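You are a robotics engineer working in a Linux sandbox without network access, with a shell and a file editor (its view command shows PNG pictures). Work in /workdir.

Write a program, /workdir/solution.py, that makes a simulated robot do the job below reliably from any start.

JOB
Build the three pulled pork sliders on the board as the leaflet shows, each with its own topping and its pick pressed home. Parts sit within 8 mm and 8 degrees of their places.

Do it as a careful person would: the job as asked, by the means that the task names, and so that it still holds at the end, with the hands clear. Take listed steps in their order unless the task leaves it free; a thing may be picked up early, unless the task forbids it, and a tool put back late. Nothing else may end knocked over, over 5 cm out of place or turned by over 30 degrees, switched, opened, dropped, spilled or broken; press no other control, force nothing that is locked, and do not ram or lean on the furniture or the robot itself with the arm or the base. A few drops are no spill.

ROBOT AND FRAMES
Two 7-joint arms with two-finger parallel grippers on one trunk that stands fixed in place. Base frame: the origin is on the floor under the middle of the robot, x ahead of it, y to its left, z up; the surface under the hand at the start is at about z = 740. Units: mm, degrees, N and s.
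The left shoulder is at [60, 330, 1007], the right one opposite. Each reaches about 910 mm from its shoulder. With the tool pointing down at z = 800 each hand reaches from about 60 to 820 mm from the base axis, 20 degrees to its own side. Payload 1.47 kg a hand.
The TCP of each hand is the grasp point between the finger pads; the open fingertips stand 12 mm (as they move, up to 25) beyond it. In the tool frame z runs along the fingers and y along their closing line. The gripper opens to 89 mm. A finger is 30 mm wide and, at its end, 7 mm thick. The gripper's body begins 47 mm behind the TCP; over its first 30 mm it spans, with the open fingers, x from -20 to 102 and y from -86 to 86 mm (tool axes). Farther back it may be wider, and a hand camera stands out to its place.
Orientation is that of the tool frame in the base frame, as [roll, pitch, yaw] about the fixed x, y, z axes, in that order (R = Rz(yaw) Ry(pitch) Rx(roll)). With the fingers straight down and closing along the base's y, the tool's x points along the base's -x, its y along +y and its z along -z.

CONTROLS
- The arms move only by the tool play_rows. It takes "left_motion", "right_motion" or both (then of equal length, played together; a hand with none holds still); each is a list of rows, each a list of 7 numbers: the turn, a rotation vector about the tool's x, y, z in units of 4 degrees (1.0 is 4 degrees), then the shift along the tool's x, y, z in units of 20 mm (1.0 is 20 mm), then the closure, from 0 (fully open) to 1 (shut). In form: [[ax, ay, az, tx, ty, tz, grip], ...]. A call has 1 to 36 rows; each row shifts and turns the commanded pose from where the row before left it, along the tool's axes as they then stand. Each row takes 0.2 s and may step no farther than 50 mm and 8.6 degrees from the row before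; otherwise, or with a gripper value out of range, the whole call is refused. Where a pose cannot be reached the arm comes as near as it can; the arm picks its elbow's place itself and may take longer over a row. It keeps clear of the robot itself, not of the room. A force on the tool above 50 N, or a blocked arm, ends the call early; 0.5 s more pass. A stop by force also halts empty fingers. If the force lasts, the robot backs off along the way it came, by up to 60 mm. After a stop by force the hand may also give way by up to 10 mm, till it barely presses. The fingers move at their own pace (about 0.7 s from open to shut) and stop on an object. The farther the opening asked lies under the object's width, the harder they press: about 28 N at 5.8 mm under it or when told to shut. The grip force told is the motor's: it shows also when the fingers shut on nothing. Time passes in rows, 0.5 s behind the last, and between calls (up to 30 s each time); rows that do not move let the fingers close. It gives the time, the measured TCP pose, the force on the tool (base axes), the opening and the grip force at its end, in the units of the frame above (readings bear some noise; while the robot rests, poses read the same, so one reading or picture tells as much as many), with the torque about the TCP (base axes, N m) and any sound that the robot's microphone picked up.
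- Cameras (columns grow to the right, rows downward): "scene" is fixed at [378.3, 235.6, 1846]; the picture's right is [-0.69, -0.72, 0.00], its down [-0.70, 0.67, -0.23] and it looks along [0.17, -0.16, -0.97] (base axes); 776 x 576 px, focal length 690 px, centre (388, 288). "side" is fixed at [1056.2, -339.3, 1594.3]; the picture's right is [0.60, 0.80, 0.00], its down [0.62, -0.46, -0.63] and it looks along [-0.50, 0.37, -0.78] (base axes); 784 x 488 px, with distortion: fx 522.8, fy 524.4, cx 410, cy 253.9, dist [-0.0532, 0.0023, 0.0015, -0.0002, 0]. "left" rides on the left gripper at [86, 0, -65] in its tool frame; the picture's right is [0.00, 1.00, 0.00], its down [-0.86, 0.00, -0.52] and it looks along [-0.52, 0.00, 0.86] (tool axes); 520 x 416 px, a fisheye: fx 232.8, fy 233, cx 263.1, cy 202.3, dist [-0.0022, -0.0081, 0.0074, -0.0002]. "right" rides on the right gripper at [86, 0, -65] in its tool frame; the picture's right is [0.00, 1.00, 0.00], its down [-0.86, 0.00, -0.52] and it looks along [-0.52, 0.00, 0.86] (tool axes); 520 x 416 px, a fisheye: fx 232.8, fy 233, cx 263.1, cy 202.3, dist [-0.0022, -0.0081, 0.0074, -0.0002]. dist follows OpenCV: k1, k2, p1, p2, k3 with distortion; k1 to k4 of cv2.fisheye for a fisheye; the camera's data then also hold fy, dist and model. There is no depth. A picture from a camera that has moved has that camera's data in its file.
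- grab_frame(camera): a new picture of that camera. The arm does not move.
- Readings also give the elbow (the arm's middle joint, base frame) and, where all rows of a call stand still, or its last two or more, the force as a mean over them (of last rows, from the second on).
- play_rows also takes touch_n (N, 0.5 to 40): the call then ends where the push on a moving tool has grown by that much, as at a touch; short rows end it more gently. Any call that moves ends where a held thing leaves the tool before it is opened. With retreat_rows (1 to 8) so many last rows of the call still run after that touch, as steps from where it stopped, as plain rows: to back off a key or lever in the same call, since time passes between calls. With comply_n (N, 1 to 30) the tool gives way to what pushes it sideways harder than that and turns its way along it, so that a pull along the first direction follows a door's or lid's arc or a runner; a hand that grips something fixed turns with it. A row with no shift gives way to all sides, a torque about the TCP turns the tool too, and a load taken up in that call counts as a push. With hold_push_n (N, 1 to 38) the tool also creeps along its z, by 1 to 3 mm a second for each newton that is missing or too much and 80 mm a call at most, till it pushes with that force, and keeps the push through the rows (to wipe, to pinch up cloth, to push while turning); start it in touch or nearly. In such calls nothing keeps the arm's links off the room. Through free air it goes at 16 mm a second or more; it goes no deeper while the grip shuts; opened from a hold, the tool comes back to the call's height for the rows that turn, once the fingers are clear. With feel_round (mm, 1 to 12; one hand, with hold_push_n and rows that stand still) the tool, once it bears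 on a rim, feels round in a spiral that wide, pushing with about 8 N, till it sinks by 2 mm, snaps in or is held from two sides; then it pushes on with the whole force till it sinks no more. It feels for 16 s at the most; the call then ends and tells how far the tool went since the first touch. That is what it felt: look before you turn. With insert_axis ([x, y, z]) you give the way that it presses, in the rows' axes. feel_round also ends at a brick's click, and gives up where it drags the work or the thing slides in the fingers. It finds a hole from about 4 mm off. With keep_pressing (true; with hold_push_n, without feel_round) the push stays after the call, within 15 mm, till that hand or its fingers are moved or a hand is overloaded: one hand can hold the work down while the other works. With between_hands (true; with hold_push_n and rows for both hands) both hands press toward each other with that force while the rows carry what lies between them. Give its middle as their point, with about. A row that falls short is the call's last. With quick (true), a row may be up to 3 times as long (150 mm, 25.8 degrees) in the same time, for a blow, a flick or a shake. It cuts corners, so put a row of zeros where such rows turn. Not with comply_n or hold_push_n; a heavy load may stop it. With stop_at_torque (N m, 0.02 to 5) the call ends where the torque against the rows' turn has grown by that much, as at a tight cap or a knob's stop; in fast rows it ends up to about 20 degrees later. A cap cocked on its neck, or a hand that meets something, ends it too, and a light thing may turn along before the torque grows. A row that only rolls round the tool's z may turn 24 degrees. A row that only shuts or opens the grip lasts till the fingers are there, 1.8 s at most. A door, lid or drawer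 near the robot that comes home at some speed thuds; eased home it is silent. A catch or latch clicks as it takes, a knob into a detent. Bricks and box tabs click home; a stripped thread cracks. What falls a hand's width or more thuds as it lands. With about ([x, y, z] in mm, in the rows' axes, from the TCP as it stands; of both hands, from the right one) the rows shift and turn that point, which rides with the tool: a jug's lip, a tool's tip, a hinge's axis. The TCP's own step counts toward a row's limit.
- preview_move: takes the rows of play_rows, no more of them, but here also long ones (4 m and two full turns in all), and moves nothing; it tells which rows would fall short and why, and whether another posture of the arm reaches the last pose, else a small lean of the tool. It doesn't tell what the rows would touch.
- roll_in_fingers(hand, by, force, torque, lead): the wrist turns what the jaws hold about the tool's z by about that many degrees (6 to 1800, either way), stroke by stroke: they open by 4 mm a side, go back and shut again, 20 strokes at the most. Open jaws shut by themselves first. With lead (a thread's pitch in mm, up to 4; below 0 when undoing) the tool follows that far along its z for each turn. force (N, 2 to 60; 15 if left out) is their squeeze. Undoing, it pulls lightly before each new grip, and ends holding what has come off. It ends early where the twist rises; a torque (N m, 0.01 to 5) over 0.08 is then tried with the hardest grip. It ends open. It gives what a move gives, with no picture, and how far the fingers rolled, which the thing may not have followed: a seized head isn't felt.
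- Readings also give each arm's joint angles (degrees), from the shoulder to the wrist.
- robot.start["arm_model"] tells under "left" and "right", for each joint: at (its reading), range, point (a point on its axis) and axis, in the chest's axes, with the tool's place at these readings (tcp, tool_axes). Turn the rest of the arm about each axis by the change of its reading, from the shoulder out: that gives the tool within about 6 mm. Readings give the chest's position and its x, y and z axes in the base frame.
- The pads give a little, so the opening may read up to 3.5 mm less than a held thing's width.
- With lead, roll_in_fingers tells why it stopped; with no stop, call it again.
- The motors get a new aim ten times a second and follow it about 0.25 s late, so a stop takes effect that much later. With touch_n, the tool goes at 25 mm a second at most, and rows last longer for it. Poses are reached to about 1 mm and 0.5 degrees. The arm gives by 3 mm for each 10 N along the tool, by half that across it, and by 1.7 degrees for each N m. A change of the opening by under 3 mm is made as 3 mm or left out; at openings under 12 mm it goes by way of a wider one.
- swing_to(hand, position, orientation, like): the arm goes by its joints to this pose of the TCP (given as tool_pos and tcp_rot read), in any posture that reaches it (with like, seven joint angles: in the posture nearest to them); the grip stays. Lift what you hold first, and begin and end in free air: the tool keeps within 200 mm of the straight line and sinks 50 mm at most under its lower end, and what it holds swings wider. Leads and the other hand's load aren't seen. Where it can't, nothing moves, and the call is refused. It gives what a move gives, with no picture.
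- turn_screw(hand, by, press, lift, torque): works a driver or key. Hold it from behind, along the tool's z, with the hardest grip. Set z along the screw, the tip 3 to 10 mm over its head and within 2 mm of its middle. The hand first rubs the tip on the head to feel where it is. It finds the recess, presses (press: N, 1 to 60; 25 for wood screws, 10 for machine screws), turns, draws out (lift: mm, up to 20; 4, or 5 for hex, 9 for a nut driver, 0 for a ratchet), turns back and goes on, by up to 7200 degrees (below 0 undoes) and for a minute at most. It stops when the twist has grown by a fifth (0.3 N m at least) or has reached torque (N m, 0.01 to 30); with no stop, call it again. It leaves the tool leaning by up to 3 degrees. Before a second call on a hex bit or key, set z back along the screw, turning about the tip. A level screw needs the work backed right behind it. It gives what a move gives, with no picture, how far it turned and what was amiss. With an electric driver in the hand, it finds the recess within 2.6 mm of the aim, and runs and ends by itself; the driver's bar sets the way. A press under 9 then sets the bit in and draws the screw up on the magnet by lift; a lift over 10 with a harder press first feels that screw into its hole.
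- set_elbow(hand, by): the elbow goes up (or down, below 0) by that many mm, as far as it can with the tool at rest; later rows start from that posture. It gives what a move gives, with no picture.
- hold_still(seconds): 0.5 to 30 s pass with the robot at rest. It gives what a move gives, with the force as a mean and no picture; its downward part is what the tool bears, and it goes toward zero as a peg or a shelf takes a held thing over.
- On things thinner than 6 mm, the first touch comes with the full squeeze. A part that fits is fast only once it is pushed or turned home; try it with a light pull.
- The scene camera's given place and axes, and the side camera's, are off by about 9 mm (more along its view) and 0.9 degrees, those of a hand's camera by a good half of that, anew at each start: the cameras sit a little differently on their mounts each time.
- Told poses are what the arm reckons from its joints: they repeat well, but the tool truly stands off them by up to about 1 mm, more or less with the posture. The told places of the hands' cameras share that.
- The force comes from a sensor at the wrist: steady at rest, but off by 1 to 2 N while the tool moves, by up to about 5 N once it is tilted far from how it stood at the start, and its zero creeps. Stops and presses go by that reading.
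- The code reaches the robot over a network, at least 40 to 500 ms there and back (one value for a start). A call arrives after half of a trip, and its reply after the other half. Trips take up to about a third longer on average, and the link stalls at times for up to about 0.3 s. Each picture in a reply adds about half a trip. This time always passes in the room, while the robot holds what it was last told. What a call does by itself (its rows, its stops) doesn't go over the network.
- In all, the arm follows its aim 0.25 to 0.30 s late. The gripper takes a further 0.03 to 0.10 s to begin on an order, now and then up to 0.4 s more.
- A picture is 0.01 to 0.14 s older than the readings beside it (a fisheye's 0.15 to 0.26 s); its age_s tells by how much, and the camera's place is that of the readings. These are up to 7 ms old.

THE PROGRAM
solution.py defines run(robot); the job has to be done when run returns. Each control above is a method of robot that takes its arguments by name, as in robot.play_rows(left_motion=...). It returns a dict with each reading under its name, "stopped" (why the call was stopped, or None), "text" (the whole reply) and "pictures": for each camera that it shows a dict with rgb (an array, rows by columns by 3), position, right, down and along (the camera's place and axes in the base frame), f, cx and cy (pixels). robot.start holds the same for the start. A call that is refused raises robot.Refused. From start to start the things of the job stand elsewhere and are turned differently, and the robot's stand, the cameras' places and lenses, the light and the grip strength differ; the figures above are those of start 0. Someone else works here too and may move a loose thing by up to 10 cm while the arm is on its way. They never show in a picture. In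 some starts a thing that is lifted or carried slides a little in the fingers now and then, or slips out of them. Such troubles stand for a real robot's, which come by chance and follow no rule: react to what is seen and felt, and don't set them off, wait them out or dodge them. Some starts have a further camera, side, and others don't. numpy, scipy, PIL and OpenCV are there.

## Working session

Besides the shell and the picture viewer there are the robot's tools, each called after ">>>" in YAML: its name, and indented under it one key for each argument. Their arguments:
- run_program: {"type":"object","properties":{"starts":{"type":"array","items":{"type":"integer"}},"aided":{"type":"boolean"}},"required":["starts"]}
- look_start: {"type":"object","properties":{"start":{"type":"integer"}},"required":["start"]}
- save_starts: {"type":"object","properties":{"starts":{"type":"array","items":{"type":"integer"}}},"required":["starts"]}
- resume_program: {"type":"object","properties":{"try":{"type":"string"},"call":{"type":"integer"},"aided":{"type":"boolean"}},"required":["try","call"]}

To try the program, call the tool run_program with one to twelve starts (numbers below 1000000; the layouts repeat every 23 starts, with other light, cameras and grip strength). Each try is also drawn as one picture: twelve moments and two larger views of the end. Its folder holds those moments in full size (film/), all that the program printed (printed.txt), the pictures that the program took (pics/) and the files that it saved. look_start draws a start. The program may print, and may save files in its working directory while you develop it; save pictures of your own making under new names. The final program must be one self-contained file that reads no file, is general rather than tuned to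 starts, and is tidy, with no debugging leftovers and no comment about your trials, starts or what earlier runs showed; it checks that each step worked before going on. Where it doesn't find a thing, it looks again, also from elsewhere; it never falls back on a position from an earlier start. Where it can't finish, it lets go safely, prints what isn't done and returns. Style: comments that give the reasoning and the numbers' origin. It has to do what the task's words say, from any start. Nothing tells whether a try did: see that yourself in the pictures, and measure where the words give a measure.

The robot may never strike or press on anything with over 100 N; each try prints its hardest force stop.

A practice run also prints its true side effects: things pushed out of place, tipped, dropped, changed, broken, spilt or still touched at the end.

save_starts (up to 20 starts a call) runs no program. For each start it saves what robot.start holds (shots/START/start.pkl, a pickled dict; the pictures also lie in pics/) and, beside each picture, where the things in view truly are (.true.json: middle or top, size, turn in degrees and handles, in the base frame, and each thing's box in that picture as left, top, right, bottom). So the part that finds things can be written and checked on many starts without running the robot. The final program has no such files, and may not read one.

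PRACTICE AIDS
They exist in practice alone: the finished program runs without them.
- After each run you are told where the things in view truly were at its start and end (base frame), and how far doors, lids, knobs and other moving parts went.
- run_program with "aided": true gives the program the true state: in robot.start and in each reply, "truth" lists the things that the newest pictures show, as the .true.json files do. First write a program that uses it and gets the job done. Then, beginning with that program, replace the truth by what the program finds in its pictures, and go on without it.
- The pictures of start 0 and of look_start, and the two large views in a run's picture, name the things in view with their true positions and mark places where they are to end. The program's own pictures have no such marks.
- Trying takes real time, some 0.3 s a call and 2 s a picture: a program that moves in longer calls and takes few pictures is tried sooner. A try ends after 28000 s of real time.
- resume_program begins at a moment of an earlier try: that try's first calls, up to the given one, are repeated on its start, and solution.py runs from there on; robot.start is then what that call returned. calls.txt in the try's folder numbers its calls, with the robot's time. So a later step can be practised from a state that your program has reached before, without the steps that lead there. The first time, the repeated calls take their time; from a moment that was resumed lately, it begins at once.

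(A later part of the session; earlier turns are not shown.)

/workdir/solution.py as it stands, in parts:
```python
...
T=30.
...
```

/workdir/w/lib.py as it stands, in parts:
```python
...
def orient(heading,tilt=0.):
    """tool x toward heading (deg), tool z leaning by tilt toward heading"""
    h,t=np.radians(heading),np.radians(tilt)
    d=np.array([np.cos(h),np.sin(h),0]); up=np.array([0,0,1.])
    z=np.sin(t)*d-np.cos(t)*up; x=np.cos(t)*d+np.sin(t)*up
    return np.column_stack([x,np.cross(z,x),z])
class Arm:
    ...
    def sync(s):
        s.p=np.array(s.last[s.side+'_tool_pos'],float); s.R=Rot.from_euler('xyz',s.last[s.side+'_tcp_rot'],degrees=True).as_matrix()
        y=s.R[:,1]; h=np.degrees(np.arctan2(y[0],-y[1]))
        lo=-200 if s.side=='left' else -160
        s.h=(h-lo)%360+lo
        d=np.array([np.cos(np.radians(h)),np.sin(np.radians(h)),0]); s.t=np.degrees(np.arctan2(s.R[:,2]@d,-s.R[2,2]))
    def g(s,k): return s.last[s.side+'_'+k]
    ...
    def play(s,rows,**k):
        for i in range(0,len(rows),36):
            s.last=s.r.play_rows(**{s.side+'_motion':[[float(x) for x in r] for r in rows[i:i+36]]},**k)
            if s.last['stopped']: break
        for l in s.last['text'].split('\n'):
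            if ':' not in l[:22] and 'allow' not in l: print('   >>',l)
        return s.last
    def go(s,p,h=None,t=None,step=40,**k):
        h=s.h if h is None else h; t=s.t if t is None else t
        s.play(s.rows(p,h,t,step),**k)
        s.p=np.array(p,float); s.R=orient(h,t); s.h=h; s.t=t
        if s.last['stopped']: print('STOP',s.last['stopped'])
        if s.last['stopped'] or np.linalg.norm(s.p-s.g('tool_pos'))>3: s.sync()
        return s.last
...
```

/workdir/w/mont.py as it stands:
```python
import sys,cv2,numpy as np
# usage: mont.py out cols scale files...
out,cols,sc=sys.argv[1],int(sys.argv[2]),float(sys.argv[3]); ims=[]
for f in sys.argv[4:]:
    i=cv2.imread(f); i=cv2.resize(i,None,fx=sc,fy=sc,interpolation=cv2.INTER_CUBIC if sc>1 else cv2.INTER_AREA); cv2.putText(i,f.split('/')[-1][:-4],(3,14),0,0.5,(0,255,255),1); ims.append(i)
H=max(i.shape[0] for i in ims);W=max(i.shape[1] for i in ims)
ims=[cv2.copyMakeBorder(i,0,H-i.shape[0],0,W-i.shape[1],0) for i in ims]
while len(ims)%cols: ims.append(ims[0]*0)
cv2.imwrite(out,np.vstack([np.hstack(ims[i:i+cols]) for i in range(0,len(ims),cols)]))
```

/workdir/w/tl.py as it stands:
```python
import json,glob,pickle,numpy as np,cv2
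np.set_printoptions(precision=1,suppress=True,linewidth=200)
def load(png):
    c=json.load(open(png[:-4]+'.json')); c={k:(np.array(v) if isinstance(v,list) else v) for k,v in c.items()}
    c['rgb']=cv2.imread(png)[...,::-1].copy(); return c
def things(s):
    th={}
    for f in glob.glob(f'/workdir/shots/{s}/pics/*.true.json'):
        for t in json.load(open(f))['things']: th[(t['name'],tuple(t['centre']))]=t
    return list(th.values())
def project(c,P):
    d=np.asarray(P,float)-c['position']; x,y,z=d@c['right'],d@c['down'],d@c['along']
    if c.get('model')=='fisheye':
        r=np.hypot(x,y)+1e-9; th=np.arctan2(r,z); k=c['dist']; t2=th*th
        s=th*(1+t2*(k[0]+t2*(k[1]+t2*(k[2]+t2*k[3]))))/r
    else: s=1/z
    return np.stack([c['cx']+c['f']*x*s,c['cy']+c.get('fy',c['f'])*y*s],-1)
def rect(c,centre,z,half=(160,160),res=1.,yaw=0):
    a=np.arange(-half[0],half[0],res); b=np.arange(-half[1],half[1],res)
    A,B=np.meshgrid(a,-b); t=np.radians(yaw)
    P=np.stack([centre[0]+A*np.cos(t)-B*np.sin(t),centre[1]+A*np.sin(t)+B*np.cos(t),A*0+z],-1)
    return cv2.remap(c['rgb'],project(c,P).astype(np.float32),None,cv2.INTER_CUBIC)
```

```bash
cd /workdir; grep -vE '^(left_|right_|chest|t:|left j)' runs/006_start0/printed.txt | sed -e 's/; the commanded pose.*//' -e 's/ t [0-9.]* cmd/ /' | cut -c1-150 | awk '/push|pull /{n++; if(n>22) next} {print}' | head -120
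```

```text
   >> stopped in row 17 (left hand): the force on the tool changed by as much as was asked
STOP stopped in row 17 (left hand): the force on the tool changed by as much as was asked
touch 89  [380.4 349.8 758.3] pos [380.4, 349.8, 758.3] [-180.0, -30.1, 0.0] F [0.4, -0.7, 0.9] gap 88.8 gf 0.0
   >> stopped in row 10 (left hand): the force on the tool changed by as much as was asked
STOP stopped in row 10 (left hand): the force on the tool changed by as much as was asked
touch 50  [381.  350.7 767.6] pos [381.0, 350.7, 767.6] [-180.0, -30.1, 0.0] F [0.5, -0.7, 0.0] gap 50.0 gf 0.2
   >> stopped in row 9 (left hand): the force on the tool changed by as much as was asked
STOP stopped in row 9 (left hand): the force on the tool changed by as much as was asked
touch 14  [380.1 350.  769.7] pos [380.1, 350.0, 769.7] [-180.0, -30.1, 0.0] F [0.4, -0.7, 0.1] gap 14.0 gf 0.1
bun bottom grip  [577.6 521.5 772.8] pos [577.8, 521.0, 773.9] [-180.0, -30.1, 20.2] F [-0.1, -0.9, 2.3] gap 50.0 gf 3.4
   lifted  [577.6 521.5 833. ] pos [577.4, 521.6, 832.3] [-180.0, -30.0, 20.3] F [0.7, -1.0, -0.5] gap 50.0 gf 2.5
   down  [531.3 189.6 786.8] pos [532.0, 189.5, 787.7] [-179.8, -30.0, -16.5] F [-0.1, -0.2, 2.3] gap 50.0 gf 3.6
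   want [532.6 189.2] 766.0 [([534.0, 188.0, 766.0], 0)]
bun bottom grip  [599.6 439.7 772.8] pos [599.6, 439.7, 773.5] [-179.6, -30.0, 11.3] F [-0.4, -1.5, 2.5] gap 50.8 gf 3.3
   lifted  [599.6 439.7 833. ] pos [599.3, 439.8, 833.3] [179.9, -30.1, 11.5] F [0.5, -1.0, -0.2] gap 50.8 gf 2.6
   down  [502.7 106.7 786.8] pos [503.4, 106.8, 787.2] [-180.0, -29.9, -26.7] F [0.3, -0.5, -0.4] gap 50.8 gf 2.9
   want [504. 106.] 766.0 [([505.0, 105.0, 766.0], 0)]
bun bottom grip  [621.5 357.9 772.8] pos [621.5, 357.9, 772.6] [-180.0, -29.9, 2.9] F [0.4, -0.5, 1.0] gap 52.4 gf 2.4
   lifted  [621.5 357.9 833. ] pos [621.3, 358.2, 832.5] [-180.0, -29.9, 3.0] F [0.3, -0.8, -0.4] gap 52.4 gf 2.4
   down  [474.2  23.7 786.8] pos [473.9, 23.7, 786.5] [-180.0, -29.9, -36.5] F [0.3, -0.2, -0.1] gap 52.4 gf 1.7
   want [475.4  22.8] 766.0 [([475.0, 22.0, 766.0], 0)]
   >> stopped in row 1 (right hand): the held thing left the tool
pulled pork portion grip  [ 726.6 -112.4  772.8] pos [726.0, -113.0, 771.8] [-179.7, -30.0, 17.8] F [0.2, 0.0, -0.5] gap 52.8 gf 1.2
   lifted  [ 726.6 -112.4  849. ] pos [726.1, -113.3, 847.9] [-179.8, -30.0, 17.9] F [0.1, 0.0, -0.9] gap 52.8 gf 2.2
   down  [531.7 188.1 802.8] pos [532.1, 187.2, 803.7] [-179.8, -30.1, 47.6] F [0.1, 0.2, -0.4] gap 52.8 gf 2.1
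   want [532.6 189.2] 783.0 [([534.0, 189.0, 783.0], 0)]
pulled pork portion grip  [ 733.6 -197.3  772.8] pos [733.3, -198.2, 771.2] [-179.6, -30.0, 10.6] F [0.1, -0.1, -0.3] gap 52.8 gf 2.8
   lifted  [ 733.6 -197.3  849. ] pos [733.3, -198.3, 847.2] [-179.6, -29.9, 10.6] F [0.5, 0.1, -0.8] gap 52.8 gf 2.4
   down  [503.  105.  802.8] pos [503.2, 104.4, 803.0] [-179.8, -30.2, 44.3] F [0.3, 0.1, -0.6] gap 52.8 gf 2.2
   want [504. 106.] 783.0 [([506.0, 104.0, 783.0], 0)]
pulled pork portion grip  [ 740.6 -282.1  772.8] pos [739.8, -283.1, 771.2] [-179.7, -29.9, 3.7] F [0.2, 0.2, 0.0] gap 53.2 gf 3.6
   lifted  [ 740.6 -282.1  849. ] pos [739.8, -282.9, 846.8] [-179.6, -29.9, 3.7] F [0.3, -0.2, -0.7] gap 53.2 gf 2.9
   down  [474.3  21.9 802.8] pos [474.2, 20.7, 803.1] [-179.8, -30.2, 40.1] F [-0.1, 0.2, -0.5] gap 53.2 gf 3.3
   want [475.4  22.8] 783.0 [([475.0, 22.0, 783.0], 0)]
coleslaw portion grip  [ 567.2 -245.3  773.4] pos [566.9, -245.7, 771.2] [-179.8, -30.1, 9.1] F [0.2, -0.3, -0.4] gap 47.6 gf 6.2
   lifted  [ 567.2 -245.3  867. ] pos [566.8, -246.3, 865.4] [-179.8, -30.1, 9.2] F [0.0, 0.1, -0.5] gap 47.6 gf 5.7
   down  [531.5 187.9 821.4] pos [531.8, 187.0, 822.1] [-179.7, -30.1, 47.6] F [0.1, 0.1, -0.1] gap 47.6 gf 6.5
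   want [532.6 189.2] 797.0 [([533.0, 188.0, 797.0], 0)]
   >> stopped in row 1 (right hand): the held thing left the tool
pickle slice grip  [ 586.1 -321.   773.6] pos [585.8, -321.9, 772.1] [-180.0, -29.8, 0.9] F [0.2, -0.2, -0.4] gap 44.8 gf 0.2
   lifted  [ 586.1 -321.   867. ] pos [586.1, -321.4, 865.4] [179.8, -29.8, 1.0] F [0.1, -0.1, -0.5] gap 42.4 gf 0.1
   down  [502.7 104.7 821.6] pos [502.7, 103.9, 821.3] [-179.9, -30.0, 44.5] F [0.0, 0.2, -0.1] gap 42.4 gf 0.1
   want [504. 106.] 797.0 []
onion slice grip  [ 547.4 -169.5  773.3] pos [546.8, -170.1, 772.1] [-179.8, -30.1, 18.3] F [0.1, 0.1, -0.4] gap 48.4 gf 1.7
   lifted  [ 547.4 -169.5  867. ] pos [547.3, -171.0, 865.6] [-179.9, -29.9, 18.3] F [0.2, -0.1, -0.5] gap 48.4 gf 2.3
   down  [474.   21.7 821.3] pos [473.5, 21.2, 820.5] [-179.8, -29.9, 40.1] F [-0.1, 0.3, -0.3] gap 48.4 gf 2.3
   want [475.4  22.8] 797.0 [([476.0, 23.0, 797.0], 0)]
bun top grip  [669.1 544.3 770.1] pos [669.4, 544.4, 771.1] [179.8, -29.9, 19.5] F [0.5, -0.2, 1.5] gap 50.0 gf 4.2
   lifted  [669.1 544.3 877. ] pos [669.3, 544.6, 877.4] [-179.7, -29.6, 19.3] F [0.4, -0.9, -0.8] gap 50.0 gf 3.7
   down  [531.3 189.6 830.8] pos [531.6, 189.5, 832.0] [-180.0, -29.7, -16.8] F [-0.1, -0.9, -0.9] gap 50.0 gf 3.4
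   want [532.6 189.2] 815.5 [([533.0, 189.0, 815.0], 0)]
bun top grip  [690.6 463.7 772.8] pos [690.6, 463.3, 773.9] [-179.5, -29.8, 11.6] F [0.7, -0.6, 2.1] gap 50.4 gf 3.4
   lifted  [690.6 463.7 877. ] pos [690.2, 463.3, 877.6] [-179.5, -29.7, 11.6] F [0.6, -0.9, -0.7] gap 50.4 gf 3.2
   down  [502.7 106.7 830.8] pos [502.1, 107.5, 831.8] [-179.9, -29.6, -26.9] F [0.2, -0.6, -0.7] gap 50.4 gf 3.0
   want [504. 106.] 815.5 [([503.0, 106.0, 805.0], 0)]
bun top grip  [712.6 381.9 772.8] pos [711.7, 381.9, 773.3] [-179.5, -29.8, 4.2] F [0.3, -1.1, 0.4] gap 52.0 gf 1.3
   lifted  [712.6 381.9 877. ] pos [712.9, 382.0, 877.5] [-179.6, -29.8, 4.2] F [0.1, -1.2, -0.8] gap 52.0 gf 2.2
   down  [474.2  23.7 830.8] pos [473.3, 24.4, 831.3] [179.8, -29.8, -36.7] F [-0.2, -0.5, 0.3] gap 52.0 gf 1.8
   want [475.4  22.8] 815.5 [([475.0, 22.0, 815.0], 0)]
yellow pick  [677.5 137.1 815.5] pos [677.4, 137.1, 814.9] [179.9, -29.5, -17.4] F [0.0, -0.6, -0.2] gap 14.0 gf 27.7
   pull  [677.5 137.1 818.5] pos [677.2, 137.3, 818.1] [179.9, -29.5, -17.4] F [-0.2, -0.7, -0.3] gap 14.0 gf 27.9
   pull  [677.5 137.1 821.5] pos [677.2, 137.0, 821.5] [179.9, -29.6, -17.4] F [-0.1, -0.5, -0.3] gap 14.0 gf 28.2
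   pull  [677.5 137.1 824.5] pos [677.2, 137.1, 824.6] [179.9, -29.5, -17.4] F [-0.1, -0.7, -0.3] gap 14.0 gf 27.6
   push  [529.5 190.1 900.5] pos [529.7, 190.3, 901.2] [179.9, -29.6, -16.9] F [0.0, -0.4, -0.5] gap 14.0 gf 28.1
   push  [529.5 190.1 898.5] pos [529.9, 190.8, 898.8] [179.9, -29.6, -16.8] F [0.1, -0.4, -0.2] gap 14.0 gf 27.9
   push  [529.5 190.1 896.5] pos [530.0, 190.5, 896.5] [179.8, -29.6, -16.8] F [0.2, -0.5, -0.1] gap 14.0 gf 27.7
   push  [529.5 190.1 894.5] pos [529.8, 190.3, 894.8] [179.8, -29.6, -16.8] F [-0.1, -0.6, 0.0] gap 14.0 gf 27.8
   push  [529.5 190.1 892.5] pos [529.8, 190.2, 892.9] [179.8, -29.6, -16.8] F [-0.4, -0.7, 0.3] gap 14.0 gf 27.5
   push  [529.5 190.1 890.5] pos [529.8, 190.3, 890.9] [179.9, -29.6, -16.9] F [-0.1, -0.5, -0.2] gap 14.0 gf 27.7
   push  [529.5 190.1 888.5] pos [529.8, 190.2, 888.8] [179.9, -29.6, -16.9] F [-0.2, -0.3, -0.5] gap 14.0 gf 27.7
   push  [529.5 190.1 886.5] pos [530.1, 190.5, 886.6] [179.9, -29.6, -16.8] F [-0.2, -0.5, -0.3] gap 14.0 gf 27.6
   push  [529.5 190.1 884.5] pos [529.9, 190.3, 884.5] [179.8, -29.6, -16.8] F [-0.1, -0.5, -0.8] gap 14.0 gf 28.3
   push  [529.5 190.1 882.5] pos [529.8, 190.0, 882.5] [179.9, -29.6, -16.9] F [0.3, -0.3, -0.1] gap 14.0 gf 27.9
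   push  [529.5 190.1 880.5] pos [530.1, 190.1, 880.3] [179.9, -29.6, -16.9] F [0.5, -0.7, -0.2] gap 14.0 gf 28.0
   push  [529.5 190.1 878.5] pos [530.0, 189.6, 879.0] [179.8, -29.6, -16.9] F [0.4, -0.7, -0.3] gap 14.0 gf 28.2
   push  [529.5 190.1 876.5] pos [530.0, 189.9, 877.0] [179.8, -29.6, -16.8] F [0.3, -0.5, 1.5] gap 14.0 gf 28.2
   push  [529.5 190.1 874.5] pos [530.4, 189.5, 876.3] [179.9, -29.7, -16.9] F [-0.1, -0.3, 4.7] gap 14.0 gf 27.9
   push  [530.5 189.4 875.8] pos [530.5, 189.4, 875.8] [179.9, -29.9, -16.9] F [0.0, -0.2, 7.9] gap 14.0 gf 27.7
   push  [530.5 189.4 873.8] pos [531.2, 188.9, 875.0] [179.9, -29.9, -17.0] F [-0.8, -0.2, 10.5] gap 14.0 gf 27.4
   push  [532.1 188.5 874.9] pos [532.1, 188.5, 874.9] [179.9, -30.2, -17.0] F [-0.6, -0.1, 14.7] gap 14.0 gf 28.1
[{'name': 'yellow pick', 'centre': [536.0, 187.0, 838.0], 'size': [14.0, 14.0, 60.0], 'yaw': -123.0, 'tilt': 0, 'foot_top_z': [808.0, 868.0]}]
green pick  [653.5  99.3 815.5] pos [654.5, 99.8, 814.7] [-179.9, -29.7, -20.9] F [0.1, -0.5, -0.3] gap 13.6 gf 17.1
   pull  [653.5  99.3 818.5] pos [654.4, 99.7, 818.3] [-179.9, -29.7, -20.9] F [0.0, -0.4, -0.2] gap 13.6 gf 16.8
   pull  [653.5  99.3 821.5] pos [654.6, 99.6, 821.6] [-179.9, -29.7, -20.9] F [0.0, -0.3, -0.3] gap 13.6 gf 16.3
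[{'name': 'green pick', 'centre': [503.0, 105.0, 829.0], 'size': [14.0, 14.0, 60.0], 'yaw': -129.0, 'tilt': 0, 'foot_top_z': [799.0, 859.0]}]
purple pick  [702.4 173.9 815.5] pos [703.4, 174.1, 814.5] [-179.6, -29.9, -13.7] F [0.4, -0.7, -0.6] gap 14.0 gf 28.4
[{'name': 'purple pick', 'centre': [477.0, 18.0, 838.0], 'size': [14.0, 14.0, 60.0], 'yaw': -147.0, 'tilt': 0, 'foot_top_z': [808.0, 868.0]}]
```

View /workdir/runs/006_start0/film.png

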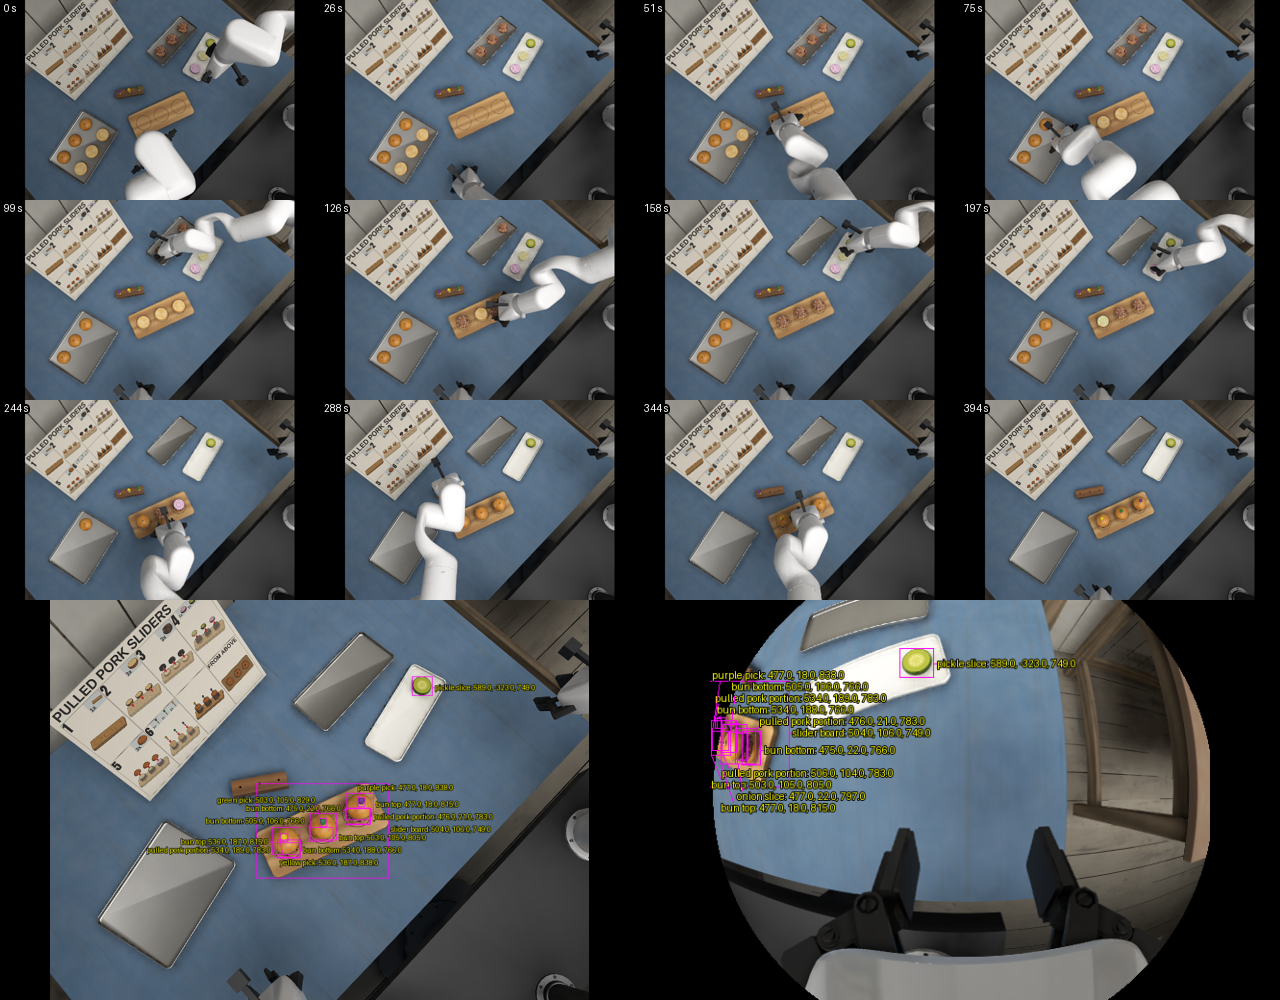

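```bash
cd /workdir; ls runs/006_start0/pics/*.png | xargs -n1 basename | tr '\n' ' '; echo; sed -n '1,3p;215,248p' runs/006_start0/calls.txt | cut -c1-170; python3 - <<'E'
import sys; sys.path.insert(0,'w')
from tl import *
fs=sorted(glob.glob('runs/006_start0/pics/*_right.png'))
c=load(fs[1]); print(fs[1],c['position'],c['along'])
# rectify on the left tool's symmetry plane (y=130)
X,Z=np.meshgrid(np.arange(250,520,0.5),np.arange(1180,860,-0.5))
im=cv2.remap(c['rgb'],project(c,np.stack([X,X*0+130,Z],-1)).astype(np.float32),None,cv2.INTER_CUBIC)[...,::-1].copy()
for x in range(-120,140,20): cv2.line(im,(int((380+x-250)*2),0),(int((380+x-250)*2),8),(0,255,255),1); cv2.putText(im,str(x),(int((380+x-250)*2)-10,20),0,.35,(0,255,255),1)
for z in range(-20,280,20): cv2.line(im,(0,int((1180-900-z)*2)),(8,int((1180-900-z)*2)),(0,255,255),1); cv2.putText(im,str(z),(10,int((1180-900-z)*2)+4),0,.35,(0,255,255),1)
cv2.imwrite('w/a.png',im)
E
```

```text
000_left.png 000_right.png 000_scene.png 000_side.png 004_right.png 027_left.png 033_left.png 040_left.png 044_left.png 050_left.png 057_left.png 062_left.png 069_left.png 076_left.png 082_right.png 089_right.png 096_right.png 101_right.png 107_right.png 113_right.png 118_right.png 124_right.png 131_right.png 137_right.png 143_right.png 149_right.png 154_right.png 160_right.png 166_right.png 171_right.png 176_right.png 183_right.png 188_left.png 194_left.png 201_left.png 205_left.png 211_left.png 217_left.png 221_left.png 227_left.png 233_left.png 239_left.png 242_left.png 249_left.png 250_scene.png 252_left.png 254_left.png 273_left.png 276_left.png 279_left.png 282_left.png 289_left.png 290_scene.png 292_left.png 294_left.png 313_left.png 316_left.png 319_left.png 322_left.png 329_left.png 330_scene.png 332_left.png 334_left.png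 353_left.png 356_left.png 358_side.png 
1 5.5 s play_rows
2 9.1 s play_rows
3 9.2 s grab_frame
215 287.6 s grab_frame
216 289.1 s play_rows
217 289.2 s grab_frame
218 290.6 s play_rows
219 290.7 s grab_frame
220 291.8 s play_rows
221 292.9 s play_rows
222 293.9 s play_rows
223 295.0 s play_rows
224 296.1 s play_rows
225 297.2 s play_rows
226 298.2 s play_rows
227 299.3 s play_rows
228 300.4 s play_rows
229 301.4 s play_rows
230 302.5 s play_rows
231 303.6 s play_rows
232 304.6 s play_rows
233 305.7 s play_rows
234 306.8 s play_rows
235 307.9 s play_rows
236 308.9 s play_rows
237 309.1 s grab_frame
238 311.0 s play_rows
239 312.3 s play_rows
240 312.4 s grab_frame
241 314.1 s play_rows
242 315.1 s play_rows
243 315.2 s grab_frame
244 316.9 s play_rows
245 318.2 s play_rows
246 318.3 s grab_frame
247 319.6 s play_rows
248 320.9 s play_rows
runs/006_start0/pics/004_right.png [ 379.6 -139.4 1056.6] [-0.   0.5 -0.9]
```

View /workdir/w/a.png

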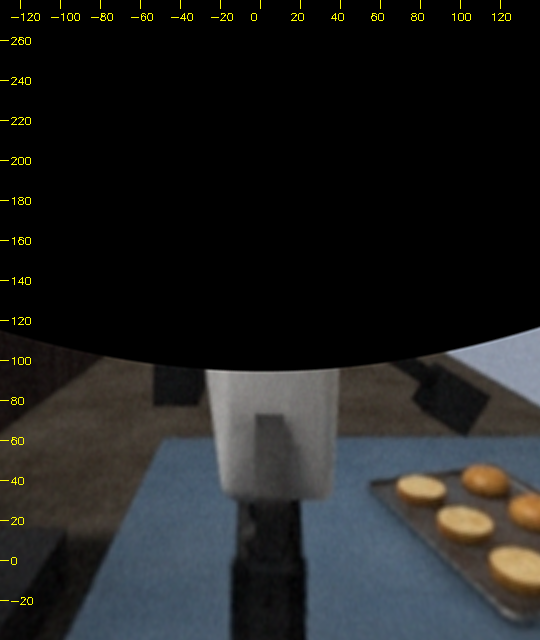

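```bash
cd /workdir; cat > w/e4.py <<'E'
def extra(A):
    for l in A.last['text'].split('\n'):
        if not l.startswith(('t:','left_','right_','chest','left joints')): print('      TEXT',l)
def run(robot):
    A=Arm(robot,'left'); A.grip=1-7/89
    def step(dz,tag):
        R=orient(A.h,A.t); A.last=robot.play_rows(left_motion=[[0,0,0,*(R.T@[0,0,dz]/20),A.grip]]+[[0,0,0,0,0,0,A.grip]]*2); extra(A)
        print(tag,A.g('tool_pos'),A.g('tcp_rot')[1],A.g('wrist_force'))
    def look():
        r=robot.grab_frame(camera='left'); print('   ',[(t['name'],t['centre'],t['foot_top_z']) for t in r['truth'] if t['name'] in('yellow pick','bun top') and t['centre'][1]>160 and t['centre'][1]<220])
    step(-20,'dn'); step(-3,'dn')
    for i in range(4): step(-1,'dn')
    look()
    for i in range(7): step(1,'up')
    look()
    step(-6,'dn')
    for i in range(11): step(-1.5,'dn')
    look()
    step(12,'up')
    for i in range(6): step(2,'up')
    look()
E
cat w/lib.py w/e4.py > solution.py
```

```text
(no output)
```

>>> resume_program:
  try: "006_start0"
  call: 218
  aided: true

```text
start 0: the program ran to its end; ended at 332 s after 36 calls; force stops 0; side effects: ws pick0 is still touched; picture: runs/007_start0/film.png
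truly, at the start (base frame, mm): slider board middle [504.0, 106.0, 749.0], turned -109.0 degrees; bun bottom middle [579.0, 522.0, 752.0], turned -75.0 degrees; pulled pork portion middle [728.0, -112.0, 753.0], turned -86.0 degrees; coleslaw portion middle [569.0, -245.0, 749.0], turned -76.0 degrees; bun top middle [670.0, 546.0, 757.0], turned -75.0 degrees; bun bottom middle [601.0, 440.0, 752.0], turned -75.0 degrees; pulled pork portion middle [735.0, -197.0, 753.0], turned -86.0 degrees; pickle slice middle [588.0, -321.0, 749.0], turned -76.0 degrees; bun top middle [692.0, 464.0, 757.0], turned -75.0 degrees; bun bottom middle [623.0, 358.0, 752.0], turned -75.0 degrees; pulled pork portion middle [742.0, -282.0, 753.0], turned -86.0 degrees; onion slice middle [549.0, -169.0, 749.0], turned -76.0 degrees; bun top middle [714.0, 382.0, 757.0], turned -75.0 degrees; yellow pick middle [681.0, 136.0, 777.0], turned -123.0 degrees; green pick middle [657.0, 98.0, 777.0], turned -123.0 degrees; purple pick middle [706.0, 173.0, 777.0], turned -123.0 degrees
truly, at the end (base frame, mm): slider board middle [504.0, 106.0, 749.0], turned -109.0 degrees; bun bottom middle [532.0, 190.0, 766.0], turned -112.0 degrees; pulled pork portion middle [532.0, 190.0, 783.0], turned -55.0 degrees; coleslaw portion middle [532.0, 189.0, 797.0], turned -36.0 degrees; bun top middle [534.0, 188.0, 829.0], turned -113.0 degrees; bun bottom middle [505.0, 106.0, 766.0], turned -113.0 degrees; pulled pork portion middle [506.0, 104.0, 783.0], turned -52.0 degrees; pickle slice middle [589.0, -323.0, 749.0], turned -76.0 degrees; bun top middle [503.0, 106.0, 805.0], turned -111.0 degrees; bun bottom middle [475.0, 22.0, 766.0], turned -115.0 degrees; pulled pork portion middle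 [476.0, 22.0, 783.0], turned -50.0 degrees; onion slice middle [476.0, 23.0, 797.0], turned -54.0 degrees; bun top middle [475.0, 22.0, 815.0], turned -116.0 degrees; yellow pick middle [534.0, 188.0, 851.0], turned -120.0 degrees; green pick middle [657.0, 98.0, 777.0], turned -123.0 degrees; purple pick middle [706.0, 173.0, 777.0], turned -123.0 degrees
dn [529.5, 190.2, 882.8] -29.6 [0.2, -0.6, -0.7]
dn [529.7, 190.3, 880.3] -29.6 [0.2, -0.4, -0.1]
dn [529.6, 190.2, 879.1] -29.6 [0.3, -0.6, -0.3]
dn [529.6, 190.2, 878.2] -29.6 [0.2, -0.5, 0.1]
dn [529.3, 190.1, 877.2] -29.6 [0.4, -0.6, 0.3]
dn [529.4, 190.0, 876.8] -29.6 [0.4, -0.7, 2.2]
    [('bun top', [534.0, 188.0, 815.0], [801.0, 829.0]), ('yellow pick', [534.0, 189.0, 839.0], [809.0, 869.0])]
up [529.2, 190.0, 877.0] -29.6 [0.3, -0.5, 1.5]
up [529.5, 190.1, 878.1] -29.6 [0.3, -0.7, -0.3]
up [529.7, 190.0, 879.4] -29.6 [0.2, -0.6, -0.4]
up [529.5, 190.0, 880.4] -29.6 [0.3, -0.6, -0.5]
up [529.4, 190.2, 881.4] -29.6 [0.4, -0.3, -0.3]
up [529.5, 190.1, 882.2] -29.6 [0.2, -0.6, -0.2]
up [529.5, 190.3, 883.1] -29.6 [0.2, -0.6, -0.3]
    [('bun top', [534.0, 188.0, 815.0], [802.0, 829.0]), ('yellow pick', [533.0, 189.0, 845.0], [815.0, 875.0])]
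dn [529.7, 190.4, 877.4] -29.6 [-0.2, -0.5, -0.4]
dn [529.8, 190.3, 876.9] -29.6 [-0.1, -0.5, 1.9]
dn [530.2, 189.9, 876.2] -29.7 [-0.3, -0.4, 3.9]
dn [530.3, 189.7, 875.9] -29.8 [-0.1, -0.3, 6.5]
      TEXT heard: snap
dn [530.8, 189.2, 875.2] -29.9 [-0.6, 0.1, 10.0]
dn [531.0, 189.1, 875.2] -30.0 [-0.3, -0.3, 10.8]
dn [531.8, 189.0, 874.9] -30.2 [-0.3, -0.2, 14.5]
dn [532.3, 189.0, 874.4] -30.3 [-0.1, -0.3, 16.1]
dn [532.5, 188.7, 872.8] -30.3 [0.3, 0.1, 16.2]
dn [532.5, 188.3, 871.3] -30.3 [0.3, -0.1, 16.1]
dn [532.8, 188.1, 870.7] -30.4 [-0.3, -0.4, 18.1]
dn [532.9, 187.8, 870.3] -30.5 [-0.4, -0.6, 19.9]
    [('bun top', [537.0, 186.0, 814.0], [800.0, 828.0]), ('yellow pick', [537.0, 186.0, 837.0], [807.0, 867.0])]
up [530.3, 190.7, 872.6] -29.6 [0.1, -0.7, -0.4]
up [530.3, 190.7, 874.7] -29.6 [0.2, -0.5, -0.4]
up [530.3, 190.5, 876.5] -29.6 [0.2, -1.1, -0.4]
up [530.1, 190.2, 878.7] -29.6 [0.3, -0.8, -0.7]
up [530.2, 190.5, 880.7] -29.6 [0.3, -1.2, -0.6]
up [530.1, 190.3, 882.6] -29.6 [0.3, -1.0, -0.7]
up [530.1, 190.0, 884.6] -29.6 [-0.1, -1.0, -0.7]
    [('bun top', [534.0, 188.0, 829.0], [815.0, 842.0]), ('yellow pick', [534.0, 188.0, 851.0], [821.0, 881.0])]
```

```bash
cd /workdir; cat > w/e5.py <<'E'
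def run(robot):
    A=Arm(robot,'left'); A.grip=1
    p0=A.p.copy(); A.R=orient(A.h,A.t)
    def look():
        r=robot.grab_frame(camera='left'); print('   ',[(t['name'],t['centre'],t['tilt']) for t in r['truth'] if t['name'] in('yellow pick','bun top') and t['centre'][1]>160 and t['centre'][1]<220])
    look()
    for off in ((1,0),(-1,0),(2,0),(-2,0),(0,2),(0,-2),(3,0),(-3,0),(0,3),(0,-3),(4,0),(-4,0),(0,4.5),(0,-4.5)):
        A.sync(); A.go(p0+[*off,0]); A.go(A.p-[0,0,18],step=1,touch_n=2.5); print(off,np.array(A.g('tool_pos'))-p0,A.g('wrist_force'),bool(A.last['stopped'])); 
        A.sync(); A.go([*A.p[:2],p0[2]],step=5); look()
E
cat w/lib.py w/e5.py | sed -e "s/print('   >>',l)/pass/" -e "s/print('STOP',s.last\['stopped'\])/pass/" > solution.py
```

```text
(no output)
```

>>> resume_program:
  try: "006_start0"
  call: 218
  aided: true

```text
start 0: the program ran to its end; ended at 370 s after 57 calls; force stops 0; side effects: ws pick0 is still touched; picture: runs/008_start0/film.png
truly, at the start (base frame, mm): slider board middle [504.0, 106.0, 749.0], turned -109.0 degrees; bun bottom middle [579.0, 522.0, 752.0], turned -75.0 degrees; pulled pork portion middle [728.0, -112.0, 753.0], turned -86.0 degrees; coleslaw portion middle [569.0, -245.0, 749.0], turned -76.0 degrees; bun top middle [670.0, 546.0, 757.0], turned -75.0 degrees; bun bottom middle [601.0, 440.0, 752.0], turned -75.0 degrees; pulled pork portion middle [735.0, -197.0, 753.0], turned -86.0 degrees; pickle slice middle [588.0, -321.0, 749.0], turned -76.0 degrees; bun top middle [692.0, 464.0, 757.0], turned -75.0 degrees; bun bottom middle [623.0, 358.0, 752.0], turned -75.0 degrees; pulled pork portion middle [742.0, -282.0, 753.0], turned -86.0 degrees; onion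 slice middle [549.0, -169.0, 749.0], turned -76.0 degrees; bun top middle [714.0, 382.0, 757.0], turned -75.0 degrees; yellow pick middle [681.0, 136.0, 777.0], turned -123.0 degrees; green pick middle [657.0, 98.0, 777.0], turned -123.0 degrees; purple pick middle [706.0, 173.0, 777.0], turned -123.0 degrees
truly, at the end (base frame, mm): slider board middle [504.0, 106.0, 749.0], turned -109.0 degrees; bun bottom middle [534.0, 188.0, 766.0], turned -112.0 degrees; pulled pork portion middle [534.0, 189.0, 783.0], turned -56.0 degrees; coleslaw portion middle [534.0, 188.0, 797.0], turned -37.0 degrees; bun top middle [537.0, 188.0, 815.0], turned -114.0 degrees; bun bottom middle [505.0, 106.0, 766.0], turned -113.0 degrees; pulled pork portion middle [506.0, 104.0, 783.0], turned -52.0 degrees; pickle slice middle [589.0, -323.0, 749.0], turned -76.0 degrees; bun top middle [503.0, 106.0, 805.0], turned -111.0 degrees; bun bottom middle [475.0, 22.0, 766.0], turned -115.0 degrees; pulled pork portion middle [475.0, 22.0, 783.0], turned -50.0 degrees; onion slice middle [476.0, 23.0, 797.0], turned -54.0 degrees; bun top middle [475.0, 22.0, 815.0], turned -116.0 degrees; yellow pick middle [533.0, 185.0, 866.0], turned -122.0 degrees; green pick middle [657.0, 98.0, 777.0], turned -123.0 degrees; purple pick middle [706.0, 173.0, 777.0], turned -123.0 degrees
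    [('bun top', [533.0, 189.0, 815.0], 0), ('yellow pick', [534.0, 189.0, 866.0], 1)]
(1, 0) [  1.4  -0.7 -18.7] [0.0, -0.5, 0.0] False
    [('bun top', [535.0, 189.0, 815.0], 0), ('yellow pick', [535.0, 189.0, 866.0], 2)]
(-1, 0) [ -0.8   0.3 -19.2] [0.5, -0.4, -0.4] False
    [('bun top', [533.0, 190.0, 815.0], 0), ('yellow pick', [532.0, 189.0, 866.0], 1)]
(2, 0) [  1.9  -0.2 -11.3] [0.0, -0.5, -0.4] True
    [('bun top', [535.0, 190.0, 815.0], 0), ('yellow pick', [536.0, 190.0, 866.0], 1)]
(-2, 0) [-2.1 -0.5 -7.3] [0.1, -0.3, 0.8] True
    [('bun top', [535.0, 190.0, 815.0], 0), ('yellow pick', [531.0, 190.0, 865.0], 1)]
(0, 2) [  0.3   1.5 -18.1] [-0.3, -0.7, 0.1] False
    [('bun top', [535.0, 191.0, 815.0], 0), ('yellow pick', [534.0, 191.0, 866.0], 1)]
(0, -2) [  0.5  -1.4 -19.1] [0.4, -0.5, -0.3] False
    [('bun top', [534.0, 189.0, 815.0], 0), ('yellow pick', [534.0, 188.0, 867.0], 1)]
(3, 0) [  2.8  -0.2 -18.9] [0.4, -0.6, -0.5] False
    [('bun top', [536.0, 189.0, 815.0], 0), ('yellow pick', [536.0, 189.0, 866.0], 1)]
(-3, 0) [-2.6 -0.4 -7.6] [0.2, -0.6, 0.7] True
    [('bun top', [536.0, 189.0, 815.0], 0), ('yellow pick', [530.0, 189.0, 866.0], 1)]
(0, 3) [ 0.5  2.8 -7.1] [0.4, -0.6, 1.3] True
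    [('bun top', [536.0, 189.0, 815.0], 0), ('yellow pick', [534.0, 192.0, 866.0], 1)]
(0, -3) [ 0.5 -3.6 -7.7] [0.4, -0.7, -0.4] True
    [('bun top', [535.0, 188.0, 815.0], 0), ('yellow pick', [534.0, 186.0, 866.0], 0)]
(4, 0) [  3.9  -0.5 -18.5] [0.4, -0.6, -0.5] False
    [('bun top', [537.0, 188.0, 815.0], 0), ('yellow pick', [537.0, 188.0, 866.0], 0)]
(-4, 0) [-3.8 -0.1 -7.5] [-0.1, -0.4, 1.3] True
    [('bun top', [537.0, 188.0, 815.0], 0), ('yellow pick', [529.0, 189.0, 866.0], 0)]
(0, 4.5) [ 0.4  4.4 -7.3] [0.3, -0.7, 0.9] True
    [('bun top', [537.0, 188.0, 815.0], 0), ('yellow pick', [533.0, 193.0, 866.0], 0)]
(0, -4.5) [ 0.6 -4.5 -7.2] [0.1, -0.6, 1.4] True
    [('bun top', [537.0, 188.0, 815.0], 0), ('yellow pick', [533.0, 185.0, 866.0], 0)]
```

```bash
cd /workdir; d=runs/006_start0/pics; python3 w/mont.py w/a.png 4 0.85 $d/{027,033,040}_left.png $d/{089,096,143,149}_right.png $d/{194,201,239,242,252}_left.png
```

```text
(no output)
```

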